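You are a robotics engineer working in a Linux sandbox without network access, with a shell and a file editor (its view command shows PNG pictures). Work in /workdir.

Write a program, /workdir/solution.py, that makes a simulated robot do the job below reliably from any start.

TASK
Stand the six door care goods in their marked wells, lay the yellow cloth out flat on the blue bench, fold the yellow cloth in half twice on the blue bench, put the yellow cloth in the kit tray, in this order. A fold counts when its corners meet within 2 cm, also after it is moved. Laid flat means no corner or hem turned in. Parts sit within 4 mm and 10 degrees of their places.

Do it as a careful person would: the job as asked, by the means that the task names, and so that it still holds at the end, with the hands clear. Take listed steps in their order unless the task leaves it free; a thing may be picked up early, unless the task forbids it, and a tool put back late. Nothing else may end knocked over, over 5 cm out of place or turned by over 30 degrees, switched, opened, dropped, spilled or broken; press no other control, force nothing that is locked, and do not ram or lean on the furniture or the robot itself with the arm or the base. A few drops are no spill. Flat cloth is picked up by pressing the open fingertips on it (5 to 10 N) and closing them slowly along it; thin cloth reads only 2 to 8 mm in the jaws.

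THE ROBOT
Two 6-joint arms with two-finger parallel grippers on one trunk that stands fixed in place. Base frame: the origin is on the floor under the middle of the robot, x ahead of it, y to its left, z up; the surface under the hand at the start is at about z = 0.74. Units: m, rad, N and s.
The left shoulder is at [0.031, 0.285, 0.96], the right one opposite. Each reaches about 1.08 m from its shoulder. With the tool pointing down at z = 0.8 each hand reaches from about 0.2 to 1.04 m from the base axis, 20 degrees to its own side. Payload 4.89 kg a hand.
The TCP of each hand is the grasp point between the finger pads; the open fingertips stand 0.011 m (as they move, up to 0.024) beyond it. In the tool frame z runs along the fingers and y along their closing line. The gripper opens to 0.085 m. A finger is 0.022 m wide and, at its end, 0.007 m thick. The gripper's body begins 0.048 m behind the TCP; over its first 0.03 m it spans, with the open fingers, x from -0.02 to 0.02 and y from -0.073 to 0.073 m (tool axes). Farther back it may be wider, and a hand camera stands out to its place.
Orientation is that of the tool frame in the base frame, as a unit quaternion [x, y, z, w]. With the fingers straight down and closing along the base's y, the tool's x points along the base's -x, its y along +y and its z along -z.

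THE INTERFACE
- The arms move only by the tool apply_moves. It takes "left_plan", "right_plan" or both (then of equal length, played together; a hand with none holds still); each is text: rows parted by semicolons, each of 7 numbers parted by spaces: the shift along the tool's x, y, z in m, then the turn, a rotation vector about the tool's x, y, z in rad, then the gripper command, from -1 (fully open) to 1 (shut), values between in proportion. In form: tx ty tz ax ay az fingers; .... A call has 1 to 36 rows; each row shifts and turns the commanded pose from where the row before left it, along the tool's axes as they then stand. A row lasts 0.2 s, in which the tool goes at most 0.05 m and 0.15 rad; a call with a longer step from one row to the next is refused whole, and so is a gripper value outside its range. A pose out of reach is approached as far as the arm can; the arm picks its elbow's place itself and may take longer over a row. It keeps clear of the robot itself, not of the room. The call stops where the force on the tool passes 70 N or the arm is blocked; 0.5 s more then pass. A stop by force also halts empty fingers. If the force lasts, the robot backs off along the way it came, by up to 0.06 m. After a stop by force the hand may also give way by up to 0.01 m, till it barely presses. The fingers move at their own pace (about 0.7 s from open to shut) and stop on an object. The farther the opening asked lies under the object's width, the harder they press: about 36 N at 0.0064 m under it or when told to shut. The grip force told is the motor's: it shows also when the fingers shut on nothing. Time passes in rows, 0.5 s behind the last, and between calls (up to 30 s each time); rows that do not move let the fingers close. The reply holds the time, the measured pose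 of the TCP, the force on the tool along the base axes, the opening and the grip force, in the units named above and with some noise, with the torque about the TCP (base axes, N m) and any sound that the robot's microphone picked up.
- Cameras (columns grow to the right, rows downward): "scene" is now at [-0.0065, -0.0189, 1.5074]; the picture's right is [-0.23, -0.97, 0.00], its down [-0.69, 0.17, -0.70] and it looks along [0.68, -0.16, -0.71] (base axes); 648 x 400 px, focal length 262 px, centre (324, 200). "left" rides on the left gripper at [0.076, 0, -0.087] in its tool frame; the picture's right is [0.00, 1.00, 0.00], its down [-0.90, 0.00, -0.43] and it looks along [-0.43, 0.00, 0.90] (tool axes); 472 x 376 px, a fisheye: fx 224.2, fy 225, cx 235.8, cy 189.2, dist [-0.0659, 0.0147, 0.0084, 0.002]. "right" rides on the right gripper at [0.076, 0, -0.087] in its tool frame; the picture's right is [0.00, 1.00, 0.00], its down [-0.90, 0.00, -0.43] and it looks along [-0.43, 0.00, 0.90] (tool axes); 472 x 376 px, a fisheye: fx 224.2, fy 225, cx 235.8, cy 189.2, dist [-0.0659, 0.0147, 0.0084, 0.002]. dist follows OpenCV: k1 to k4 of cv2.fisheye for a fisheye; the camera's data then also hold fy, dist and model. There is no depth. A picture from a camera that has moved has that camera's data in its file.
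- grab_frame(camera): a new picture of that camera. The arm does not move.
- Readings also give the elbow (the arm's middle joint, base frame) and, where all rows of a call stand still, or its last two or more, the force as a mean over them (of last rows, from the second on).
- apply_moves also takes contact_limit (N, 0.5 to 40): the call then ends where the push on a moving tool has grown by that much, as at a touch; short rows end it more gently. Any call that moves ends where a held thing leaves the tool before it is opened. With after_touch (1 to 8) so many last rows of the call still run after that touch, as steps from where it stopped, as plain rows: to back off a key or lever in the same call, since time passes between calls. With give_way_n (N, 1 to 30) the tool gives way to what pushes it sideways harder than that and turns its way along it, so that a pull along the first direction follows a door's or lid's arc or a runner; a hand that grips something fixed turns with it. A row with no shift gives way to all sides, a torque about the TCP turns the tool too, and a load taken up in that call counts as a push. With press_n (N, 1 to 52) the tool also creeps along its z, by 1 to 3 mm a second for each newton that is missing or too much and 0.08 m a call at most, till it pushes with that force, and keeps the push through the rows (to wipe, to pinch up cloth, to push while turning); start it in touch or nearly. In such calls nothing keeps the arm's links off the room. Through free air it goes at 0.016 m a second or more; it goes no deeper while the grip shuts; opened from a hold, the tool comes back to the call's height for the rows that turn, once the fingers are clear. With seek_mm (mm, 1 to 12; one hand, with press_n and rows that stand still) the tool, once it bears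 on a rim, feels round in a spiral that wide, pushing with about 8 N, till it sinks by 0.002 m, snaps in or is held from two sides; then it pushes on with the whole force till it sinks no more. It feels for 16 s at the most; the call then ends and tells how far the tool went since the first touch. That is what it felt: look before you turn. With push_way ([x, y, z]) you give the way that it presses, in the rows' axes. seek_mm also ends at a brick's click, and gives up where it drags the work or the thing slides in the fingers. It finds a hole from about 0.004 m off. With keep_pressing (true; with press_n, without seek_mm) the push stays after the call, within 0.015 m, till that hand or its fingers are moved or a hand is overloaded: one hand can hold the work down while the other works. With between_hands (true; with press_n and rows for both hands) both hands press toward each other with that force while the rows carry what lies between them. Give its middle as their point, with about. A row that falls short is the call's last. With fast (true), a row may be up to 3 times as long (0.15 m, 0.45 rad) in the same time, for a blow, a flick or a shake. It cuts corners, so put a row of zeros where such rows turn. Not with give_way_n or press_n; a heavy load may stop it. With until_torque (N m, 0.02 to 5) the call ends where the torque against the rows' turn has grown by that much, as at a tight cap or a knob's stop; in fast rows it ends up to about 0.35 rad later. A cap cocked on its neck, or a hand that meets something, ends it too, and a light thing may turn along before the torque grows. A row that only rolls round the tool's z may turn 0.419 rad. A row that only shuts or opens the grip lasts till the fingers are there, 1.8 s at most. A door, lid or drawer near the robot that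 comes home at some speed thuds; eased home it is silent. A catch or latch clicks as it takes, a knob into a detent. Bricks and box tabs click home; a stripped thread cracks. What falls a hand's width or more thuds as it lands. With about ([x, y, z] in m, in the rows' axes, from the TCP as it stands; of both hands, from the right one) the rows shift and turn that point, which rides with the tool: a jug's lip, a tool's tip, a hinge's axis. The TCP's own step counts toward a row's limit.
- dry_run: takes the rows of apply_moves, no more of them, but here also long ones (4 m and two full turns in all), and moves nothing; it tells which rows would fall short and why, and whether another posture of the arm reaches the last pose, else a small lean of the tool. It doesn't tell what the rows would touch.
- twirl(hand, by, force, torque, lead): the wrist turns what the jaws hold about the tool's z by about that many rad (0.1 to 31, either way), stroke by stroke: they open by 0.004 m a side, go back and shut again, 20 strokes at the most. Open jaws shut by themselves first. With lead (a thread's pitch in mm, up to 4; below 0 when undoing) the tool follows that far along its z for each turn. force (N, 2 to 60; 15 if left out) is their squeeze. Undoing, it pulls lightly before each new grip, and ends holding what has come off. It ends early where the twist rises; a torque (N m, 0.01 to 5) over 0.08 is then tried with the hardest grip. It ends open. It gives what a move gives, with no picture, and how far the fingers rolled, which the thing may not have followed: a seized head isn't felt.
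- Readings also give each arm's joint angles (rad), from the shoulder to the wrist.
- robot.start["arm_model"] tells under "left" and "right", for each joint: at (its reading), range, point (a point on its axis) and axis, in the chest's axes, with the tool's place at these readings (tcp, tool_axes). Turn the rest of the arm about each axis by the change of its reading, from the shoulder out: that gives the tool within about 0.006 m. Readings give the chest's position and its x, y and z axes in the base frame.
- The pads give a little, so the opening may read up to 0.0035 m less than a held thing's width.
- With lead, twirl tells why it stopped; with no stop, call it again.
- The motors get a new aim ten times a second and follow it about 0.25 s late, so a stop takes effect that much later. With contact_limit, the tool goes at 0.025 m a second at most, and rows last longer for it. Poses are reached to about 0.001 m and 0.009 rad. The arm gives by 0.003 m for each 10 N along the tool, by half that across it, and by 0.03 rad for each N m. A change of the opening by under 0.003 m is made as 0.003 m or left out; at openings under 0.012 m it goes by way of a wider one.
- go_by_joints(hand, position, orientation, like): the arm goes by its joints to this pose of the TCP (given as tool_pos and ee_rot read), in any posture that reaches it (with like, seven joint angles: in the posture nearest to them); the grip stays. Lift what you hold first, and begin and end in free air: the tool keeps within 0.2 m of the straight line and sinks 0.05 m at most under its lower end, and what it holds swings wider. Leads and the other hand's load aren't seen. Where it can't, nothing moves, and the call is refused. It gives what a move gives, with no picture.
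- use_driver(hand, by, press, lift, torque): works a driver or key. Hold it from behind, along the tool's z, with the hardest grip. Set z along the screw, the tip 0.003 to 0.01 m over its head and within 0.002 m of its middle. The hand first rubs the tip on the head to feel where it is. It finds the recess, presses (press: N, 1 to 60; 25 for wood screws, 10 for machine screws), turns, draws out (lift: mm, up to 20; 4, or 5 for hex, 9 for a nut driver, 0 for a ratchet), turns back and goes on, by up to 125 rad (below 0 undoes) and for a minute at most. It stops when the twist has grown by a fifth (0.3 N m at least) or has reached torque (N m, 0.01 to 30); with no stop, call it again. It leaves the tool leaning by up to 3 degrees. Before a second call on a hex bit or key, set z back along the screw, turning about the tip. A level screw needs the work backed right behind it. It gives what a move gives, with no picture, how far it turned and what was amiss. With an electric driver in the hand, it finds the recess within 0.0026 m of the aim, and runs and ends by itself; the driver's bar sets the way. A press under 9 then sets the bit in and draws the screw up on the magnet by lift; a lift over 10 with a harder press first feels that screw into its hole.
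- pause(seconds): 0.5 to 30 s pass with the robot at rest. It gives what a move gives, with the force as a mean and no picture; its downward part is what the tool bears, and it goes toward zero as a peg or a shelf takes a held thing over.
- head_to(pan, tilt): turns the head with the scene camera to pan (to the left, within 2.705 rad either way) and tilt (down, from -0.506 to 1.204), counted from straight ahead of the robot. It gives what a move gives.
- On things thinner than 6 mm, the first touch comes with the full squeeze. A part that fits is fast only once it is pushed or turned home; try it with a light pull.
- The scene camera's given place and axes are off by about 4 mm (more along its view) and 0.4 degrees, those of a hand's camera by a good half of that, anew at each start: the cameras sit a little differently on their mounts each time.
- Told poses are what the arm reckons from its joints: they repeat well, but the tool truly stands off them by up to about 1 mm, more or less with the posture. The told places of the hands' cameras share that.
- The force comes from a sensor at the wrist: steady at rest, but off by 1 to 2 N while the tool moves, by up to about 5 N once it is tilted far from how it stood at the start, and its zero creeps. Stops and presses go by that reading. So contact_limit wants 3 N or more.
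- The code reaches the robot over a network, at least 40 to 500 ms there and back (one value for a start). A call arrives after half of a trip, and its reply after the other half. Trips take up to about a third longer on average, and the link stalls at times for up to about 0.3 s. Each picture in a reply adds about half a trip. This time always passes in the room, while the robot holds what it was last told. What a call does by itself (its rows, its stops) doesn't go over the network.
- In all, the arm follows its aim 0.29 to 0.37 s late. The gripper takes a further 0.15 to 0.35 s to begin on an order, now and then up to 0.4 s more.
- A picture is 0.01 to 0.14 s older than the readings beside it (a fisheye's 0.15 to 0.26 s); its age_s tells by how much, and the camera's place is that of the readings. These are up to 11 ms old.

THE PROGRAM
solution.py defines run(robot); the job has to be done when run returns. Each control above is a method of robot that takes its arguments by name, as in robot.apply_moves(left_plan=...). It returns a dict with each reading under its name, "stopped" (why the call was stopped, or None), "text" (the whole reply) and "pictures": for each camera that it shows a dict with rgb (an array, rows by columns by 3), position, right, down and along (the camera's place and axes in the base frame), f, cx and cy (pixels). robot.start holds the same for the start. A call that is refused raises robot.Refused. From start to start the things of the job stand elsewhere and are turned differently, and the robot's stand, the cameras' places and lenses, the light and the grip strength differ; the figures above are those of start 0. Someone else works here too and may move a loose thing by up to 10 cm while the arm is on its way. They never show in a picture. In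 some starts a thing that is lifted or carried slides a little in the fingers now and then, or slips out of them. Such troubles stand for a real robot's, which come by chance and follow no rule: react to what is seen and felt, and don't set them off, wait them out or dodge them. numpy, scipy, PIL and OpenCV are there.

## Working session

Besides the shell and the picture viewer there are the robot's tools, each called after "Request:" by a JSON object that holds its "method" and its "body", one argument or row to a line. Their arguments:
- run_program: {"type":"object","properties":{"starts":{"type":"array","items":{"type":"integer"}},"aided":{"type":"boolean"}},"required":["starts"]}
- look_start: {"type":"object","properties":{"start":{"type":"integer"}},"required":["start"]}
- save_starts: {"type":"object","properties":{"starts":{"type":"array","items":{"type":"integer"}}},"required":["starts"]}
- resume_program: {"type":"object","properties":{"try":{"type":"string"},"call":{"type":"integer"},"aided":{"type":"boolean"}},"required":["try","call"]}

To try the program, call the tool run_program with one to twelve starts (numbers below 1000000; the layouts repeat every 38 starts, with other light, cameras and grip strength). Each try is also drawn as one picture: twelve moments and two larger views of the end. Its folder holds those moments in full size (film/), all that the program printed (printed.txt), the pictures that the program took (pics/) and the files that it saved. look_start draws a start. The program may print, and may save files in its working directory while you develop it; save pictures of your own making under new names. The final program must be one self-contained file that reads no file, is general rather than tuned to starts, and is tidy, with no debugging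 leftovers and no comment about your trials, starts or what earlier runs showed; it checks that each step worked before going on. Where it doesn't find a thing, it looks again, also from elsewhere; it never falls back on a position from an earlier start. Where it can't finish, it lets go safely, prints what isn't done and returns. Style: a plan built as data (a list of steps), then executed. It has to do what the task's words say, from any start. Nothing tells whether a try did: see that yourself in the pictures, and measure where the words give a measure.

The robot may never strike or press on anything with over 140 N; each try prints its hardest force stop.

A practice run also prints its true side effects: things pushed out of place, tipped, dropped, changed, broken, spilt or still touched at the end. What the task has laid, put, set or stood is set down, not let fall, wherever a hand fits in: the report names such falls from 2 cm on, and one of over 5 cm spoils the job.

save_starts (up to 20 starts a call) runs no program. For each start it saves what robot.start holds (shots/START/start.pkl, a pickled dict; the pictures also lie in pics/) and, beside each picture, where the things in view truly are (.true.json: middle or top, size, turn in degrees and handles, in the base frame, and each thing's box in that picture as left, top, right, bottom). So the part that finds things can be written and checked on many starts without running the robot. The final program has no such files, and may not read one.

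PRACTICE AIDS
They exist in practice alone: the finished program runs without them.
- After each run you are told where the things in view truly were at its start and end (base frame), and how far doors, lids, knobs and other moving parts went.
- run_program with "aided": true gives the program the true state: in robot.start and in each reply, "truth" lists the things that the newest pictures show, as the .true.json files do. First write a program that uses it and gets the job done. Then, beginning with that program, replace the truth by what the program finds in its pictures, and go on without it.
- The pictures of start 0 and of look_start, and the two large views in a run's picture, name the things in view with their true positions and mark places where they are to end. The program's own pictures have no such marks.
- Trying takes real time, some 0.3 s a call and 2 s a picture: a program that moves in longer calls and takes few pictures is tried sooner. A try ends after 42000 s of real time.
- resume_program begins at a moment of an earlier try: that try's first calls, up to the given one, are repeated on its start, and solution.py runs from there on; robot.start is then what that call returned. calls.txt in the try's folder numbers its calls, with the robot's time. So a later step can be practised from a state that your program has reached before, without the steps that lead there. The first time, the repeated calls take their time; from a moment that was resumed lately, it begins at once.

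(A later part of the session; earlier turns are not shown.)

View /workdir/pics/m.png

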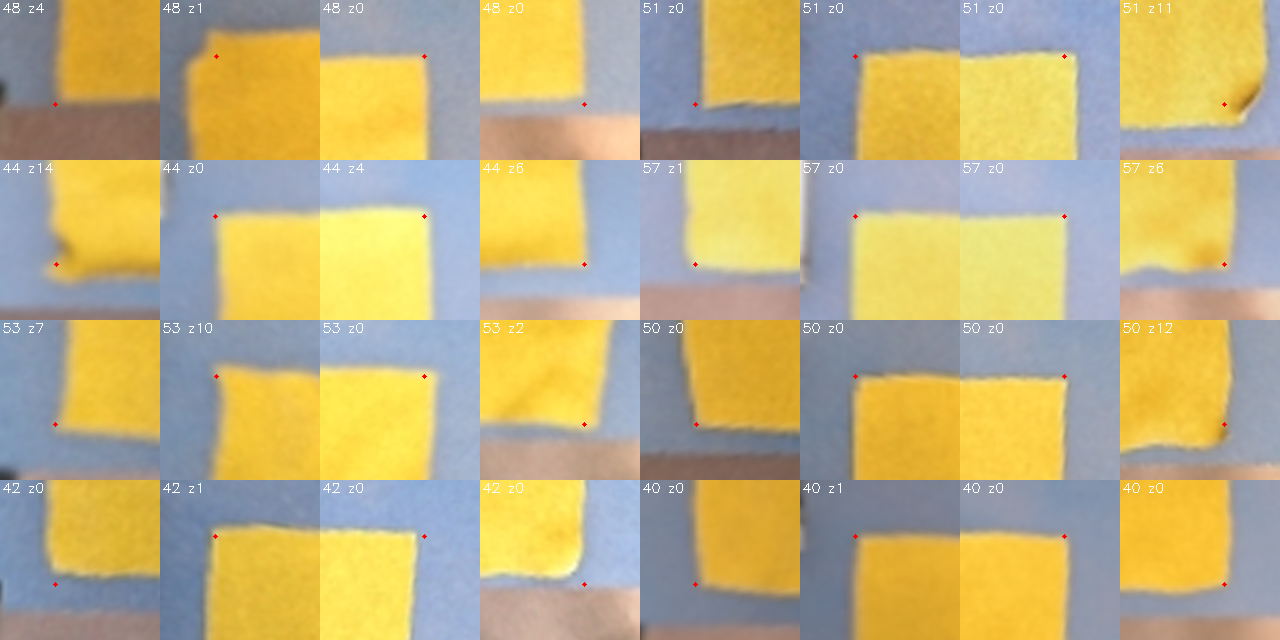

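```bash
cd /workdir; wc -l src/*.py dev/debug.py; cat build.sh
```

```text
   89 src/a_view.py
  110 src/b_rig.py
  237 src/c_find.py
  356 src/d_goods.py
  405 src/e_cloth.py
   54 src/f_plan.py
   75 dev/debug.py
 1326 total
#!/bin/sh
# dev build: ./build.sh [extra files]
cat src/a_view.py src/b_rig.py src/c_find.py src/d_goods.py src/e_cloth.py src/f_plan.py dev/debug.py "$@" > solution.py
python -m py_compile solution.py
```

```bash
cd /workdir; cat src/e_cloth.py
```

```text
CLOTH_SIDE = 0.292
FOLDED = {"wide": (0.5, 1), "long": (1, 0.5), "quarter": (0.5, 0.5)}    # depth and width, in sides
SIDEWAYS = 1.15     # the lean at which the jaws take an edge
OVER_THE_EDGE = (0.565, 0.33, 0), (0.565, 0.20, 0), (0.70, 0.08, 0)


class Outline:
    """The cloth's silhouette on a level plane."""
    STEP = 0.001

    def __init__(self, view, z, window=(0.53, 1.09, -0.66, 0.40)):
        points = grid(*window, z, self.STEP)
        rgb = cv2.GaussianBlur(view.sample(points), (0, 0), 1.0)
        labels, count = ndimage.label(ndimage.binary_closing(ndimage.binary_opening(is_yellow(rgb), iterations=2), iterations=4))
        if not count:
            raise Trouble("the cloth is not in view")
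        core = labels == 1 + np.argmax(np.bincount(labels.ravel())[1:])
        inner, outer = ndimage.binary_erosion(core, iterations=3), ~ndimage.binary_dilation(core, iterations=8)
        tint = rgb @ [0.5, 0.5, -1]
        halfway = sum(tint[tuple(ndimage.distance_transform_edt(~zone, return_distances=False, return_indices=True))]
                      for zone in (inner, outer)) / 2
        mask = ndimage.binary_fill_holes(ndimage.binary_dilation(inner, iterations=8, mask=tint > halfway))
        self.inside = points[mask][:, :2]
        if len(self.inside) < 300:
            raise Trouble("the cloth is not in view")
        self.area = len(self.inside) * self.STEP ** 2 / CLOTH_SIDE ** 2
        self.middle = self.inside.mean(0)
        rim = max(cv2.findContours(mask.astype(np.uint8), cv2.RETR_EXTERNAL, cv2.CHAIN_APPROX_NONE)[0], key=len)[:, 0]
        self.rim = points[rim[:, 1], rim[:, 0], :2]
        self.fit_sides()

    def fit_sides(self):
        """Corners run near left, far left, far right, near right; side k goes from corner k to the next."""
        self.tips = np.array([self.rim[np.argmax(self.rim @ way)] for way in ((-1, 1), (1, 1), (1, -1), (-1, -1))])
        lines, self.waves = [], []
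        for k in range(4):
            a, b = self.tips[k], self.tips[(k + 1) % 4]
            along = (self.rim - a) @ (b - a) / max((b - a) @ (b - a), 1e-9)
            out = across(unit(b - a + 1e-9))
            edge = self.rim[(abs(along - 0.5) < 0.42) & ((self.rim - self.middle) @ out > 0)]
            edge = edge if len(edge) > 5 else np.array([a, b])
            line = cv2.fitLine(np.float32(edge * 1000), cv2.DIST_HUBER, 2, 0.01, 0.01).ravel().astype(float)
            normal = across(line[:2])
            lines.append((normal, normal @ line[2:] / 1000))
            self.waves.append(np.abs(edge @ normal - lines[-1][1]).max())
        self.corners = np.array([np.linalg.lstsq([lines[k - 1][0], lines[k][0]], [lines[k - 1][1], lines[k][1]], rcond=None)[0]
                                 for k in range(4)])
        self.lengths = np.linalg.norm(np.roll(self.corners, -1, 0) - self.corners, axis=1)
        self.blunt = np.array([np.linalg.norm(self.rim - c, axis=1).min() for c in self.corners])

    def shape(self, slack=1.0):
        if self.area > 1 - 0.015 * slack and self.lengths.min() > CLOTH_SIDE - 0.008 * slack and self.blunt.max() < 0.007 + 0.004 * slack:
            return "flat"
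        for name, sides in FOLDED.items():
            if np.allclose(self.lengths / CLOTH_SIDE, 2 * sides, atol=0.1) and self.blunt.max() < 0.02 and max(self.waves) < 0.015:
                return name
        return "loose"

    def is_heap(self):
        return self.area < 0.42 or np.linalg.norm(self.tips[0] - self.tips[3]) < 0.15

    def has_side_turned_in(self):
        return self.lengths[[0, 2]].min() > CLOTH_SIDE - 0.025 and self.lengths[[1, 3]].max() < CLOTH_SIDE - 0.015

    def near_corners(self):
        """Left and right. A flat cloth's are placed by its whole square, a sharp one by its sides, a ragged one by its tip."""
        if self.shape(1.5) == "flat":
            a, b, c, d = self.corners
            half = unit(a + b - c - d + across(b + c - a - d)) * CLOTH_SIDE / 2
            return [self.corners.mean(0) + across(half) + s * half for s in (1, -1)]
        return [self.corners[k] if np.linalg.norm(self.corners[k] - self.tips[k]) < 0.006 else self.tips[k] for k in (0, 3)]

    def near_lobes(self):
        """The two tips of a heap's end that faces the robot, the left one first."""
        end = self.inside[self.inside[:, 0] < self.inside[:, 0].min() + 0.06].mean(0)
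        way = unit(end - self.middle - 0.01 * X[:2])
        rim = self.rim[self.rim @ way > (self.rim @ way).max() - 0.05]
        return [rim[np.argmax(rim @ (way - s * across(way)))] for s in (1, -1)], way


def check_grip(rig, layers=1):
    if min(rig.width(h) for h in HANDS) < (0.0006 if layers == 1 else 0.0017):
        raise Trouble("a hand has missed the cloth or a layer of it")


class Pair:
    """Both hands side by side. xy is the middle between the fingertips, span runs from there to the left ones.

    height counts from the bench, lean points the fingers ahead, splay leans each wrist away from the other,
    turn swings the whole pair to the left, and alike puts both cameras on the left instead of outside.
    """

    def __init__(self, rig, left, right, **state):
        self.rig = rig
        self.bite = 0.0     # how far from the hem's edge the fingertips hold it
        span = (np.asarray(left) - right) / 2
        self.state = dict(xy=np.asarray(left) - span, span=span, height=0.13, lean=0.0, splay=(0.0, 0.0),
                          turn=0.0, alike=False, gap=0.0) | state

    @staticmethod
    def pose(hand, xy, span, height, lean, splay, turn, alike, gap):
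        line = at(heading(np.clip(np.arctan2(span[1], span[0]), 1.15, np.pi - 1.15) + turn))
        out = SIDE[hand] * line
        tilt = Rot.from_rotvec(-lean * line) * Rot.from_rotvec(np.cross(Z, out) * splay[hand == "right"])
        camera = line if alike else out
        R = tilt.as_matrix() @ np.column_stack([camera, np.cross(camera, Z), -Z])
        tips = at(xy, BENCH + height) + SIDE[hand] * Rot.from_euler("z", turn).apply(at(span))
        return tips - R[:, 2] * tip_reach(gap), R, gap

    def go(self, *stations, **options):
        ways = {h: [] for h in HANDS}
        for station in stations:
            self.state.update(station)
            for h in HANDS:
                ways[h].append(self.pose(h, **self.state))
        return self.rig.move(ways, **options)

    def follow(self, y, *stations, **options):
        """Stations given as (x, height, lean)."""
        self.go(*[dict(xy=(x, y), height=height, lean=lean) for x, height, lean in stations], **options)

    def set_gap(self, gap):
        self.rig.set_gap(HANDS, gap)
        self.state["gap"] = gap

    def squared(self, slack=0.001):
        """The span that the hands have now, turned along y."""
        left, right = (p + R[:, 2] * tip_reach(0) for p, R in (self.rig.pose(h) for h in HANDS))
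        return Y[:2] * (np.linalg.norm((left - right)[:2]) / 2 - slack)

    def pinch(self):
        """Presses the open fingertips on the cloth and closes them slowly."""
        self.go(dict(height=0.05), dict(height=0.01))
        self.rig.hold_still(HANDS, 4, press_n=7)
        self.rig.hold_still(HANDS, 4, gap=0.0, press_n=7)
        self.state["gap"] = 0.0
        for hand in HANDS:
            if self.rig.now[hand + "_grasp_force"] < 12:
                self.rig.set_gap([hand], self.rig.width(hand) + 0.004)
                self.rig.set_gap([hand], 0.0)
        check_grip(self.rig)

    def drag(self, left, right):
        """Presses the shut fingertips on the cloth and slides them to these places."""
        self.go(dict(gap=0.0), dict(height=0.03))
        self.go(dict(height=0.002), speed=0.1)
        self.rig.hold_still(HANDS, 3, press_n=4)
        self.rig.move({h: [(self.rig.aim[h][0] + at(goal - self.state["xy"] - SIDE[h] * self.state["span"]),)]
                       for h, goal in zip(HANDS, (left, right))}, speed=0.06, press_n=4)
        self.go(dict(xy=(left + right) / 2, span=(left - right) / 2, height=0.05))

    def scoop(self, overhang):
        """Lifts the hem that droops over the bench's edge with the lower fingers, on an arc, and shuts the jaws on it."""
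        y, face = self.state["xy"][1], FRONT - 0.0025 - 0.011 * np.sin(max(self.state["splay"]))

        def lower_tip(back, height, gap=0.06):
            return dict(xy=(face - back + gap / 2 * np.cos(SIDEWAYS), y), height=height + gap / 2 * np.sin(SIDEWAYS),
                        gap=gap, lean=SIDEWAYS)

        self.go(dict(xy=(FRONT - 0.03, y), height=0.13, lean=0.5, gap=0.06), lower_tip(0.045, 0.05), lower_tip(0.045, -0.034))
        for back in (0.0035, 0.007, 0.009):
            arc = max(back, min(overhang - 0.01, 0.008))
            self.go(lower_tip(0.02, -0.034), lower_tip(0, -0.034), speed=0.1)
            self.go(lower_tip(0, -0.02), lower_tip(arc, -0.006), lower_tip(arc, 0), lower_tip(back, 0.004), speed=0.05)
            self.go(lower_tip(back, 0.004, 0.014), rows=7)
            self.set_gap(0.0)
            if max(self.rig.width(h) for h in HANDS) < 0.0065 or back > 0.008:
                break
            self.set_gap(0.06)
        self.bite = self.state["xy"][0] - FRONT + overhang - 0.002

    def stretch(self):
        """Pulls the held edge taut."""
        self.go(dict(span=(CLOTH_SIDE / 2 + 0.04) * Y[:2]), contact_limit=3)
        check_grip(self.rig)
        span = self.squared(0.003)
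        self.state.update(span=span, splay=(0, 0) if span[1] > 0.1 else (0.25, 0.25))

    def loosen(self, gap):
        self.set_gap(max(gap, *(self.rig.width(h) + 0.008 for h in HANDS)))

    def slide_off(self, gap, outward):
        """Opens a little and slides the hands apart, off the cloth, so that their pulls on it cancel."""
        self.loosen(gap)
        self.go(dict(span=self.state["span"] + outward * Y[:2], height=self.state["height"] + 0.007), speed=0.06)

    def withdraw(self):
        """Draws the fingers back along their length, then up."""
        self.rig.move({h: [(self.rig.aim[h][0] - 0.05 * self.rig.aim[h][1][:, 2],)] for h in HANDS}, speed=0.12)
        self.set_gap(0.04)
        self.rig.move({h: [(self.rig.aim[h][0] + 0.05 * Z,)] for h in HANDS})


def lies_in_tray(job):
    return np.linalg.norm(job.cloth.middle - job.tray.point(*Tray.BAY)[:2]) < 0.035


def survey(job, x=0.76, y=LANE, top=0.001, height=0.29):
    """Looks at the cloth from above this place, or from where it turns out to be, and notes its shape."""
    rig = job.rig
    for elsewhere in (LANE - 0.24, LANE + 0.08, LANE):
        rig.move({"left": [(np.array([0.60, LANE + 0.27, 0.96]), upright(-np.pi / 2), 0.05)],
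                  "right": [(np.array([x, y, BENCH + height]), upright(np.pi / 2), OPEN)]})
        view = rig.look("right")
        with suppress(Trouble):
            job.cloth = Outline(view, BENCH + top)
            if DEV: show(job.cloth)
            elsewhere = min(job.cloth.middle[1], LANE + 0.08)
            if abs(elsewhere - y) < 0.11:
                job.shape = job.shape if lies_in_tray(job) else job.cloth.shape(1 if job.attempt < 2 else 1.5)
                return job.cloth
        y = elsewhere
    raise Trouble("the cloth is not in view")


def expect(job, shape):
    if job.shape != shape:
        raise Trouble(f"the cloth lies {job.shape}, not {shape}")


def pinch_and_draw(pair):
    """Pinches the cloth, pulls the pinches apart and draws the cloth over the bench's front edge."""
    pair.pinch()
    pair.go(dict(height=0.08), dict(xy=(0.68, LANE), height=0.33, span=pair.squared()), dict(turn=0.0))
    pair.stretch()
    pair.follow(LANE, *OVER_THE_EDGE, (0.87, 0.04, 0.15), (0.87, 0.02, 0.15), speed=0.2)
    pair.loosen(0.03)
    pair.withdraw()


def open_heap(job):
    """Takes a heap by its two nearest tips."""
    above = np.clip(job.cloth.middle + [-0.04, 0.04], (0.62, -0.3), (0.82, 0.0))
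    tips, way = survey(job, *above, top=0.012, height=0.24).near_lobes()
    spots = [tip - (0.021 + 0.007 * (job.attempt % 3)) * unit(way - 0.5 * s * across(way)) for tip, s in zip(tips, (1, -1))]
    pair = Pair(job.rig, *spots, splay=(0.35, 0.35), gap=0.045)
    span = pair.state["span"]
    pair.go(dict(span=span + 0.07 * Y[:2]), dict(span=span))
    pinch_and_draw(pair)


def draw_by_side(job):
    """Takes the cloth by its right side, so that hems turned in at the sides come to lie near and far."""
    far, front = job.cloth.corners[2:]
    line = unit(front - far)
    spots = front - 0.022 * line - 0.028 * across(line), far + 0.022 * line - 0.028 * across(line)
    pair = Pair(job.rig, *spots, splay=(0.15, 0.0), turn=np.pi / 2, alike=True, gap=0.045)
    pair.state["span"] = -across(pair.state["span"])
    pair.go(dict(xy=(0.72, LANE), height=0.2, turn=0.0), dict(xy=np.mean(spots, 0), height=0.13, turn=np.pi / 2))
    pinch_and_draw(pair)


def lane_for(half):
    """Where a cloth of this half width is worked on."""
    return LANE + max(0, CLOTH_SIDE / 2 - half) / 2


def take_near_edge(job, overhang, layers=1, alike=False):
    """Drags the near edge out over the bench's front edge and takes it there by its ends."""
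    left, right = job.cloth.near_corners()
    overhang += 0.003 * (job.attempt % 3)
    half, line = np.linalg.norm(left - right) / 2, unit(left - right)
    inward, splay = -across(line) * (overhang + 0.016), 0.22 * (half < 0.105)
    pair = Pair(job.rig, left + inward - 0.018 * line, right + inward + 0.018 * line, splay=(splay, splay))
    y = np.clip(pair.state["xy"][1], lane_for(half) - 0.015, lane_for(half) + 0.015)
    pair.drag(*[np.array([FRONT + 0.014, y + s * (half - 0.018)]) for s in (1, -1)])
    if DEV: DEV("gdrag")
    pair.state.update(span=(half - 0.015) * Y[:2], alike=alike)
    pair.scoop(overhang)
    if DEV: print("BITE", pair.bite, pair.state["xy"][0]); DEV("gbit")
    check_grip(job.rig, layers)
    return pair


def hang(pair, y):
    pair.follow(y, (0.60, 0.09, 0.9), (0.70, 0.33, 0.0))
    check_grip(pair.rig)


def draw_out(job):
    """Hangs the cloth by its near corners and draws it back on to the bench over the front edge."""
    pair = take_near_edge(job, 0.014)
    hang(pair, LANE)
    if pair.state["span"][1] < CLOTH_SIDE / 2 - 0.018:
        pair.stretch()
    pair.follow(LANE, *OVER_THE_EDGE, (0.855, 0.07, 0.0), (0.875, 0.03, 0.05), speed=0.18)
    check_grip(job.rig)
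    pair.loosen(0.016)
    pair.follow(LANE, (0.908, 0.018, 0.25), speed=0.08)
    pair.go(dict(gap=0.04, height=0.04), dict(xy=(0.86, LANE), height=0.12))


def spread(job):
    """Works on the cloth as its outline calls for, till it lies flat."""
    cloth = survey(job)
    for _ in range(3):
        if job.shape != "flat":
            if DEV: tag("g")
            (open_heap if cloth.is_heap() else draw_by_side if cloth.has_side_turned_in() else draw_out)(job)
            if DEV: tag("r")
            cloth = survey(job)
    expect(job, "flat")


def fold_over(pair):
    """Draws the hanging cloth just on to the bench, then lays the held hem back on the other one."""
    rig, span, hem = pair.rig, pair.state["span"][1], FRONT + 0.014
    y = lane_for(span + 0.015)
    hang(pair, y)
    pair.follow(y, *OVER_THE_EDGE, (hem + 0.2, 0.055, 0), speed=0.18)
    pair.follow(y, (hem + CLOTH_SIDE - pair.bite - 0.015, 0.05, 0), speed=0.1)
    pair.follow(y, (hem + 0.216, 0.10, 0.2), (hem + 0.146, 0.12, 0.45), (hem + 0.05, 0.06, 1.05), speed=0.12)
    check_grip(rig)
    below = []
    for hand, corner in zip(HANDS, (0, 3)):
        due = tip = np.array([hem, y + SIDE[hand] * (span + 0.015)])
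        with suppress(Trouble):
            tip = Outline(rig.look(hand), BENCH, (hem - 0.03, hem + 0.08, due[1] - 0.05, due[1] + 0.05)).tips[corner]
        if DEV: print("BELOW", tip, "due", due)
        below.append(due + np.clip(tip - due, -0.025, 0.025))
    goal = np.mean(below, 0) + pair.bite * X[:2]
    pair.go(dict(xy=goal + [0.015, 0], height=0.032, lean=1.1, span=unit(below[0] - below[1]) * span),
            dict(xy=goal, height=0.021), speed=0.08)
    pair.loosen(0.012)
    pair.withdraw()
    pair.go(dict(xy=(0.6, LANE), height=0.18, span=0.14 * Y[:2], lean=0.0, splay=(0, 0)))


def first_fold(job):
    if DEV: tag("gf1")
    fold_over(take_near_edge(job, 0.017))
    if DEV: tag("fold1")
    survey(job, 0.66, top=0.003)
    expect(job, "wide")


def turn_lengthwise(job):
    """Lifts the once folded cloth by its paired corners and lays it down with a short side along the front edge."""
    if DEV: tag("gturn")
    pair = take_near_edge(job, 0.017, layers=2, alike=True)
    x, y = FRONT + pair.state["span"][1] + 0.02, LANE - 0.016
    pair.follow(pair.state["xy"][1], (0.60, 0.07, 0.9), (0.68, 0.18, 0.45), speed=0.18)
    pair.go(*[dict(xy=(x, y + 0.05 * k), turn=k * np.pi / 6) for k in (1, 2, 3)])
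    check_grip(job.rig)
    pair.go(*[dict(xy=(x, y + back), height=height, lean=lean)
              for back, height, lean in ((0.15, 0.14, 0.45), (0.11, 0.115, 0.45), (0.05, 0.065, 0.5), (0, 0.018, 0.6))], speed=0.12)
    check_grip(job.rig)
    pair.slide_off(0.014, 0.03)
    pair.go(dict(xy=(x, y - 0.012), height=0.045, lean=0.2), speed=0.08)
    pair.go(dict(xy=(x, y + 0.02), height=0.14, gap=0.04, span=0.145 * Y[:2]), dict(xy=(0.68, LANE), height=0.18, turn=0.0, lean=0.0))
    if DEV: tag("fold1t")
    survey(job, 0.66, top=0.003)
    expect(job, "long")


def second_fold(job):
    if DEV: tag("gf2")
    fold_over(take_near_edge(job, 0.018, layers=2))
    if DEV: tag("fold2")
    survey(job, 0.61, LANE + 0.04, top=0.004, height=0.2)
    expect(job, "quarter")


def stow(job):
    """Lifts the folded cloth by its corners and lays it in the tray's bay, the crease first."""
    if lies_in_tray(job):
        return
    if DEV: tag("gstow")
    pair = take_near_edge(job, 0.021, layers=4)
    pair.follow(pair.state["xy"][1], (0.60, 0.07, 0.9), (0.68, 0.2, 0.8), speed=0.15)
    x, y, _ = job.tray.point(*Tray.BAY)
    pair.follow(y, (x + 0.02, 0.2, 0.8), (x + 0.1, 0.18, 0.8), speed=0.15)
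    check_grip(job.rig)
    pair.follow(y, (x + 0.1, 0.15, 0.8), (x + 0.06, 0.115, 0.7), (x - 0.005, 0.06, 0.6), (x - 0.055, 0.022, 0.6), speed=0.12)
    pair.slide_off(0.016, 0.027)
    if DEV: DEV("gslid")
    pair.withdraw()
    pair.go(dict(xy=(0.66, y + 0.13), height=0.18, span=0.12 * Y[:2], lean=0.3, splay=(0.1, 0)))
    if DEV: tag("end")
    survey(job, x, y, top=0.016, height=0.2)
    if not lies_in_tray(job):
        raise Trouble("the cloth does not lie in the tray")


def regain_cloth(job):
    """After a mishap: a cloth that hangs is drawn on to the bench, and a folded one that overhangs is dragged back."""
    rig, was_loose = job.rig, job.shape == "loose"
    tips = [p + R[:, 2] * tip_reach(rig.gap[h]) for h in HANDS for p, R in [rig.pose(h)]]
    pair = Pair(rig, tips[0][:2], tips[1][:2], splay=(0.3, 0.3), alike=attitude(rig.pose("right")[1])[2] < np.pi / 4)
    if any(rig.gap[h] == 0 and rig.width(h) > 0.0006 and tip[2] > BENCH + 0.08 for h, tip in zip(HANDS, tips)):
        pair.go(dict(xy=(0.70, LANE), height=0.33, span=np.clip(pair.squared(), 0, 0.14)))
        pair.follow(LANE, *OVER_THE_EDGE, (0.87, 0.02, 0.15))
    if min(rig.aim[h][0][2] for h in HANDS) < BENCH + 0.15:
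        with suppress(Trouble):
            pair.loosen(0.03)
            pair.withdraw()
    cloth = survey(job, 0.7)
    if not was_loose and cloth.inside[:, 0].min() < FRONT - 0.004 and cloth.tips[1:3, 0].max() < 0.895:
        if DEV: tag("gback")
        spots = cloth.tips[1:3] - [[0.025, 0.02], [0.025, -0.02]]
        splay = 0.22 * (spots[0, 1] - spots[1, 1] < 0.18)
        Pair(rig, *spots, splay=(splay, splay)).drag(*(spots + 0.036 * X[:2]))
        survey(job, 0.7)
```

```bash
cd /workdir; cat src/a_view.py src/b_rig.py src/f_plan.py dev/debug.py
```

```text
"""Packs the door care kit: six goods into their wells, then the cloth, spread, folded twice and laid in the tray."""
from contextlib import suppress
from dataclasses import dataclass

import cv2
import numpy as np
from scipy import ndimage, optimize
from scipy.spatial.transform import Rotation as Rot

HANDS = ("left", "right")
SIDE = {"left": 1, "right": -1}
X, Y, Z = np.eye(3)
OPEN = 0.085
BENCH = 0.74
FRONT = 0.59
BENCH_COLOUR = np.array([115.0, 135.0, 170.0])


class Trouble(Exception):
    """A step did not do what it should."""


def unit(v):
    return np.asarray(v, float) / np.linalg.norm(v, axis=-1, keepdims=True)


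def dot(a, b):
    return np.sum(a * b, -1, keepdims=True)


def at(xy, z=0.0):
    return np.array([xy[0], xy[1], z], float)


def across(v):
    """The level direction a quarter turn to the left of v."""
    return np.array([-v[1], v[0]])


def heading(angle):
    return np.array([np.cos(angle), np.sin(angle)])


class View:
    """A picture with its camera's geometry, its colours balanced on the blue bench."""

    def __init__(self, pic, mount=np.zeros(6)):
        self.rgb = np.ascontiguousarray(pic["rgb"][..., :3]).astype(np.float32)
        self.told = np.array(pic["position"], float), np.array([pic["right"], pic["down"], pic["along"]], float)
        self.origin, self.axes = self.mounted(mount)
        self.focal = np.array([pic["f"], pic.get("fy", pic["f"])], float)
        self.centre = np.array([pic["cx"], pic["cy"]], float)
        self.dist = None if pic.get("dist") is None else np.array(pic["dist"], float)
        bench = self.sample(grid(0.62, 1.06, -0.62, 0.46, BENCH, 0.005)).reshape(-1, 3)
        bench = bench[(bench[:, 2] > 1.08 * bench[:, 0]) & (bench[:, 2] > 60)]
        if len(bench) > 50:
            usual, glare = np.median(bench, 0), np.clip((self.rgb - 225) / 30, 0, 1)
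            self.rgb *= np.float32(BENCH_COLOUR / usual if usual[2] < 245 else 0.75)
            self.rgb += glare * (self.rgb.max(-1, keepdims=True) - self.rgb)

    def mounted(self, mount):
        """The camera's place and axes where it sits off its told ones by this shift and turn."""
        origin, axes = self.told
        return origin + mount[:3] @ axes, Rot.from_rotvec(mount[3:]).as_matrix() @ axes

    def pixels(self, points):
        q = (np.asarray(points, float) - self.origin) @ self.axes.T
        if self.dist is None:
            return self.centre + self.focal * q[..., :2] / np.maximum(q[..., 2:], 1e-6)
        r = np.linalg.norm(q[..., :2], axis=-1, keepdims=True) + 1e-12
        angle = np.arctan2(r, q[..., 2:])
        return self.centre + self.focal * q[..., :2] / r * angle * np.polyval([*self.dist[::-1], 1], angle ** 2)

    def shows(self, points):
        """Which points lie in the picture, clear of its round border and of the gripper."""
        u, v = np.moveaxis(self.pixels(points) - self.centre, -1, 0)
        return (v > 12 - self.centre[1]) & (np.hypot(u, v) < 215) & (v < np.where(abs(u) < 60, 110, 25))

    def sample(self, points, image=None):
        """The picture's colours at an array of points (two or more leading axes)."""
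        uv = self.pixels(points).astype(np.float32)
        flat = uv.reshape(len(uv), -1, 2)
        found = cv2.remap(self.rgb if image is None else image, flat[..., 0], flat[..., 1], cv2.INTER_LINEAR)
        return found.reshape(uv.shape[:-1] + found.shape[2:])


def grid(x0, x1, y0, y1, z, step):
    gx, gy = np.meshgrid(np.arange(x0, x1, step), np.arange(y0, y1, step), indexing="ij")
    return np.stack([gx, gy, np.full_like(gx, z)], -1)


def upright(yaw=0.0):
    """Fingers straight down; at yaw 0 they close along y and the camera is on the robot's side."""
    return Rot.from_euler("z", yaw).as_matrix() @ np.diag([-1.0, 1.0, -1.0])


def attitude(R):
    """An orientation as tilt about x and y and yaw; between two of these the wrist never passes its stop."""
    axis = np.cross(-Z, R[:, 2])
    tilt = axis / np.sinc(np.arctan2(np.linalg.norm(axis), -R[2, 2]) / np.pi)
    camera = Rot.from_rotvec(-tilt).apply(R[:, 0])
    return np.array([*tilt[:2], np.arctan2(-camera[1], -camera[0])])


def orientation(tilt_x, tilt_y, yaw):
    return Rot.from_rotvec([tilt_x, tilt_y, 0]).as_matrix() @ upright(yaw)


def tip_reach(gap):
    """How far the fingertips stand beyond the TCP at this opening."""
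    return 0.011 + 0.013 * (1 - (gap / OPEN) ** 2.2)


def posture(hand, p, R):
    """The shoulder's pan in this pose, and how much farther the arm could stretch."""
    wrist = np.asarray(p, float) - 0.242 * R[:, 2] - [0.06, 0.42 * SIDE[hand], 0.96]
    pan = np.arctan2(wrist[1], wrist[0]) + SIDE[hand] * np.arcsin(min(1.0, 0.134 / np.hypot(*wrist[:2])))
    normal = at(across(heading(pan)))
    wrist = wrist - 0.1 * unit(np.cross(R[:, 2], normal))
    return pan, 0.8165 - np.linalg.norm(wrist - normal * (wrist @ normal))


class Rig:
    """Moves the hands through poses given in the base frame."""

    def __init__(self, robot):
        self.robot = robot
        self.now = robot.start
        self.aim = {h: self.pose(h) for h in HANDS}
        self.gap = {h: OPEN for h in HANDS}
        self.mount = {h: np.zeros(6) for h in HANDS}

    def pose(self, hand):
        return np.array(self.now[hand + "_tool_pos"], float), Rot.from_quat(self.now[hand + "_ee_rot"]).as_matrix()

    def width(self, hand):
        return self.now[hand + "_grip_width"]

    def look(self, camera):
        self.robot.pause(seconds=0.5)
        return View(self.robot.grab_frame(camera=camera)["pictures"][camera], self.mount[camera])

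    def move(self, ways, speed=0.22, rows=1, **options):
        """ways: for each hand its stations (position, orientation, opening); None keeps a value."""
        last = {h: (*self.aim[h], self.gap[h]) for h in ways}
        tracks = {h: [] for h in ways}
        for leg in zip(*ways.values()):
            goals = {h: [old if new is None else new for old, new in zip(last[h], (*station, None, None, None))]
                     for h, station in zip(ways, leg)}
            turns = {h: attitude(goals[h][1]) - attitude(last[h][1]) for h in ways}
            count = int(np.ceil(max([rows] + [(np.hypot(*turn[:2]) + abs(turn[2])) / 0.145 for turn in turns.values()]
                                    + [np.linalg.norm(goals[h][0] - last[h][0]) / (0.2 * speed) for h in ways]) - 1e-6))
            for h in ways:
                (p0, R0, g0), (p1, R1, g1) = last[h], goals[h]
                tracks[h] += [(p0 + (p1 - p0) * s, orientation(*attitude(R0) + turns[h] * s), g0 + (g1 - g0) * s)
                              for s in np.arange(1, count + 1) / count]
                last[h] = (np.array(p1, float), R1, g1)
        total = len(next(iter(tracks.values())))
        for first in range(0, total, 35):
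            part = {h: track[first:first + 35] for h, track in tracks.items()}
            if not self.play({h: track + track[-1:] * (not options) for h, track in part.items()}, options):
                return False
        return True

    def play(self, tracks, options):
        """Runs one call. False where it ended at a touch that was asked for; any other stop is trouble."""
        plans = {}
        for h, track in tracks.items():
            (p0, R0), rows = self.aim[h], []
            for p, R, gap in track:
                row = [*(R0.T @ (p - p0)), *Rot.from_matrix(R0.T @ R).as_rotvec(), np.clip(1 - 2 * gap / OPEN, -1, 1)]
                rows.append(" ".join(f"{v:.6f}" for v in row))
                p0, R0 = p, R
            plans[h + "_plan"] = ";".join(rows)
        try:
            self.now = self.robot.apply_moves(**plans, **options)
        except self.robot.Refused as refusal:
            raise Trouble(f"a move was refused: {refusal}")
        for h, track in tracks.items():
            self.aim[h], self.gap[h] = self.pose(h), track[-1][2]
        stopped, off = self.now["stopped"], max(np.linalg.norm(self.aim[h][0] - tracks[h][-1][0]) for h in tracks)
        if stopped and "contact_limit" in options:
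            return False
        if stopped or (off > 0.015 and "press_n" not in options):
            raise Trouble(stopped or "a hand fell short of its aim")
        return True

    def hold_still(self, hands, rows, gap=None, **options):
        self.move({h: [(None, None, gap)] for h in hands}, rows=rows, **options)

    def rise(self, hand, z):
        if self.aim[hand][0][2] < z - 0.005:
            self.move({hand: [(at(self.aim[hand][0], z),)]})

    def set_gap(self, hands, gap):
        try:
            self.move({h: [(None, None, gap), ()] for h in hands})
        except Trouble:
            self.move({h: [(None, None, gap), ()] for h in hands})


@dataclass(frozen=True)
class Step:
    name: str
    act: object
    recover: object = None  # what makes ready for another try
    tries: int = 3
    needs: str = None       # the cloth's shape that the step starts from


PLAN = [
    Step("find the tray's wells", find_wells),
    Step("find the goods", find_goods),
    *[Step(f"stand good {number} of 6 in its well", stand_next_good, regain_good, 8) for number in range(1, 7)],
    Step("slide the tray aside", make_room, let_go_of_tray, needs="loose"),
    Step("lay the cloth out flat", spread, regain_cloth, 7),
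    Step("fold the cloth in half", first_fold, regain_cloth, 4, "flat"),
    Step("turn the cloth lengthwise", turn_lengthwise, regain_cloth, 4, "wide"),
    Step("fold the cloth in half again", second_fold, regain_cloth, 4, "long"),
    Step("slide the tray back", put_tray_back, let_go_of_tray, needs="quarter"),
    Step("put the cloth in the tray", stow, regain_cloth, 4, "quarter"),
]


def perform(job, step):
    """Tries a step till it is done or the cloth no longer lies as it needs. False where the tries run out."""
    for job.attempt in range(step.tries):
        try:
            if DEV: tag(step.act.__name__.split("_")[-1])
            if job.attempt and step.recover:
                step.recover(job)
            if step.needs in (None, job.shape):
                step.act(job)
            return True
        except Trouble as trouble:
            print(f"{step.name}: {trouble}")
    with suppress(Trouble):
        if step.recover:
            step.recover(job)
    return False


def run(robot):
    job, number, needs = Job(robot), 0, [step.needs for step in PLAN]
    for _ in range(len(PLAN) + 12):
        if number == len(PLAN) or not perform(job, PLAN[number]):
            break
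        number = number + 1 if needs[number] in (None, job.shape) else needs.index(job.shape)
    if number < len(PLAN):
        print("Not done:", "; ".join(step.name for step in PLAN[number:]))
    for hand in HANDS:
        with suppress(Trouble):
            job.rig.rise(hand, TRAVEL)


# ---- debugging layer ----
import pickle, time, traceback
LOG = open("log.txt", "w", buffering=1)
def print(*a):
    LOG.write(" ".join(str(x) for x in a) + "\n")
np.set_printoptions(precision=4, suppress=True, linewidth=200)
TAG = ["look"]; COUNT = [0]; TRUTH = [None]; KNOWN = {}
_play = Rig.play
def play(self, tracks, options):
    t = time.time()
    try:
        return _play(self, tracks, options)
    finally:
        extra = {k: v for k, v in self.now.items() if ("reach" in k or k == "stopped" or "sound" in k or "heard" in k) and v}
        print(f"  t={self.now['t']:.1f}", *[f"{h[0]} {self.pose(h)[0]} e{np.linalg.norm(self.pose(h)[0] - tracks[h][-1][0]) * 1000:.1f} w={self.width(h):.4f} g={self.now[h + '_grasp_force']} F={self.now[h + '_force']}" for h in tracks], options or "", str(extra)[:260] if extra else "", f"({time.time() - t:.0f}s)")
Rig.play = play
_look = Rig.look
class Tap:
    def __init__(self, robot): self.robot = robot
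    def __getattr__(self, k): return getattr(self.robot, k)
    def grab_frame(self, camera):
        r = self.robot.grab_frame(camera=camera)
        TRUTH[0] = r.get("truth"); COUNT[0] += 1
        pickle.dump(dict(r["pictures"][camera], truth=TRUTH[0], mount=RIG[0].mount[camera], now={k: v for k, v in RIG[0].now.items() if k not in ("pictures", "arm_model")}), open(f"d{COUNT[0]:03d}_{TAG[0]}_{camera}.pkl", "wb"))
        for c in TRUTH[0] or []:
            if "centre" in c:
                old = KNOWN.get(c["name"]); KNOWN[c["name"]] = c
                if c["name"] != "yellow cloth" and (old is None or np.linalg.norm(np.subtract(old["centre"], c["centre"])) > 0.0015 or old["tilt"] != c["tilt"]):
                    print("THING", TAG[0], c["name"], c["centre"], "yaw", c["yaw"], "tilt", c["tilt"])
            if c["name"] == "yellow cloth":
                print("CLOTH", TAG[0], c["own_corners"], c["top_z"], c["lies_open"])
        return r
RIG = [None]
_init = Rig.__init__
def init(self, robot):
    RIG[0] = self
    _init(self, Tap(robot)); self.mount['scene'] = np.zeros(6)
    for h in HANDS:
        w = self.now[h + "_grip_width"]
        self.gap[h] = OPEN if w > 0.08 else 0.0 if w < 0.01 else w
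Rig.__init__ = init
def tag(t):
    TAG[0] = t
    print("==", t)
def slide(rig, y0, y1):
    R = upright(np.pi / 2)
    rig.move({"right": [(np.array([0.6635, y0, 0.87]), R, 0.03), (np.array([0.6635, y0, 0.777]),)]})
    rig.set_gap(["right"], 0.0)
    rig.move({"right": [(np.array([0.6635, y1, 0.777]),)]}, speed=0.06)
    rig.set_gap(["right"], 0.03)
    rig.move({"right": [(np.array([0.6635, y1, 0.87]),)]})
def DEV(t):
    old = TAG[0]; TAG[0] = t
    for cam in DEVCAMS: RIG[0].look(cam)
    TAG[0] = old
DEVCAMS = ["right"]
def show(c):
    print("OUTLINE area", round(c.area, 3), "len", c.lengths, "blunt", c.blunt, "waves", np.array(c.waves), "corners", np.round(c.corners, 3).tolist())
    return c
_perform = perform
def perform(job, step):
    done = _perform(job, step)
    if not done and step.act is stand_next_good:
        print("GIVEUP", job.good.name); job.waiting.remove(job.good); return True
    return done
if "run" in globals():
    _run = run
    def run(robot):
        try:
            _run(robot)
            tag("final"); RIG[0].look("scene"); print("END t", RIG[0].now["t"])
        except Exception:
            print(traceback.format_exc())
```

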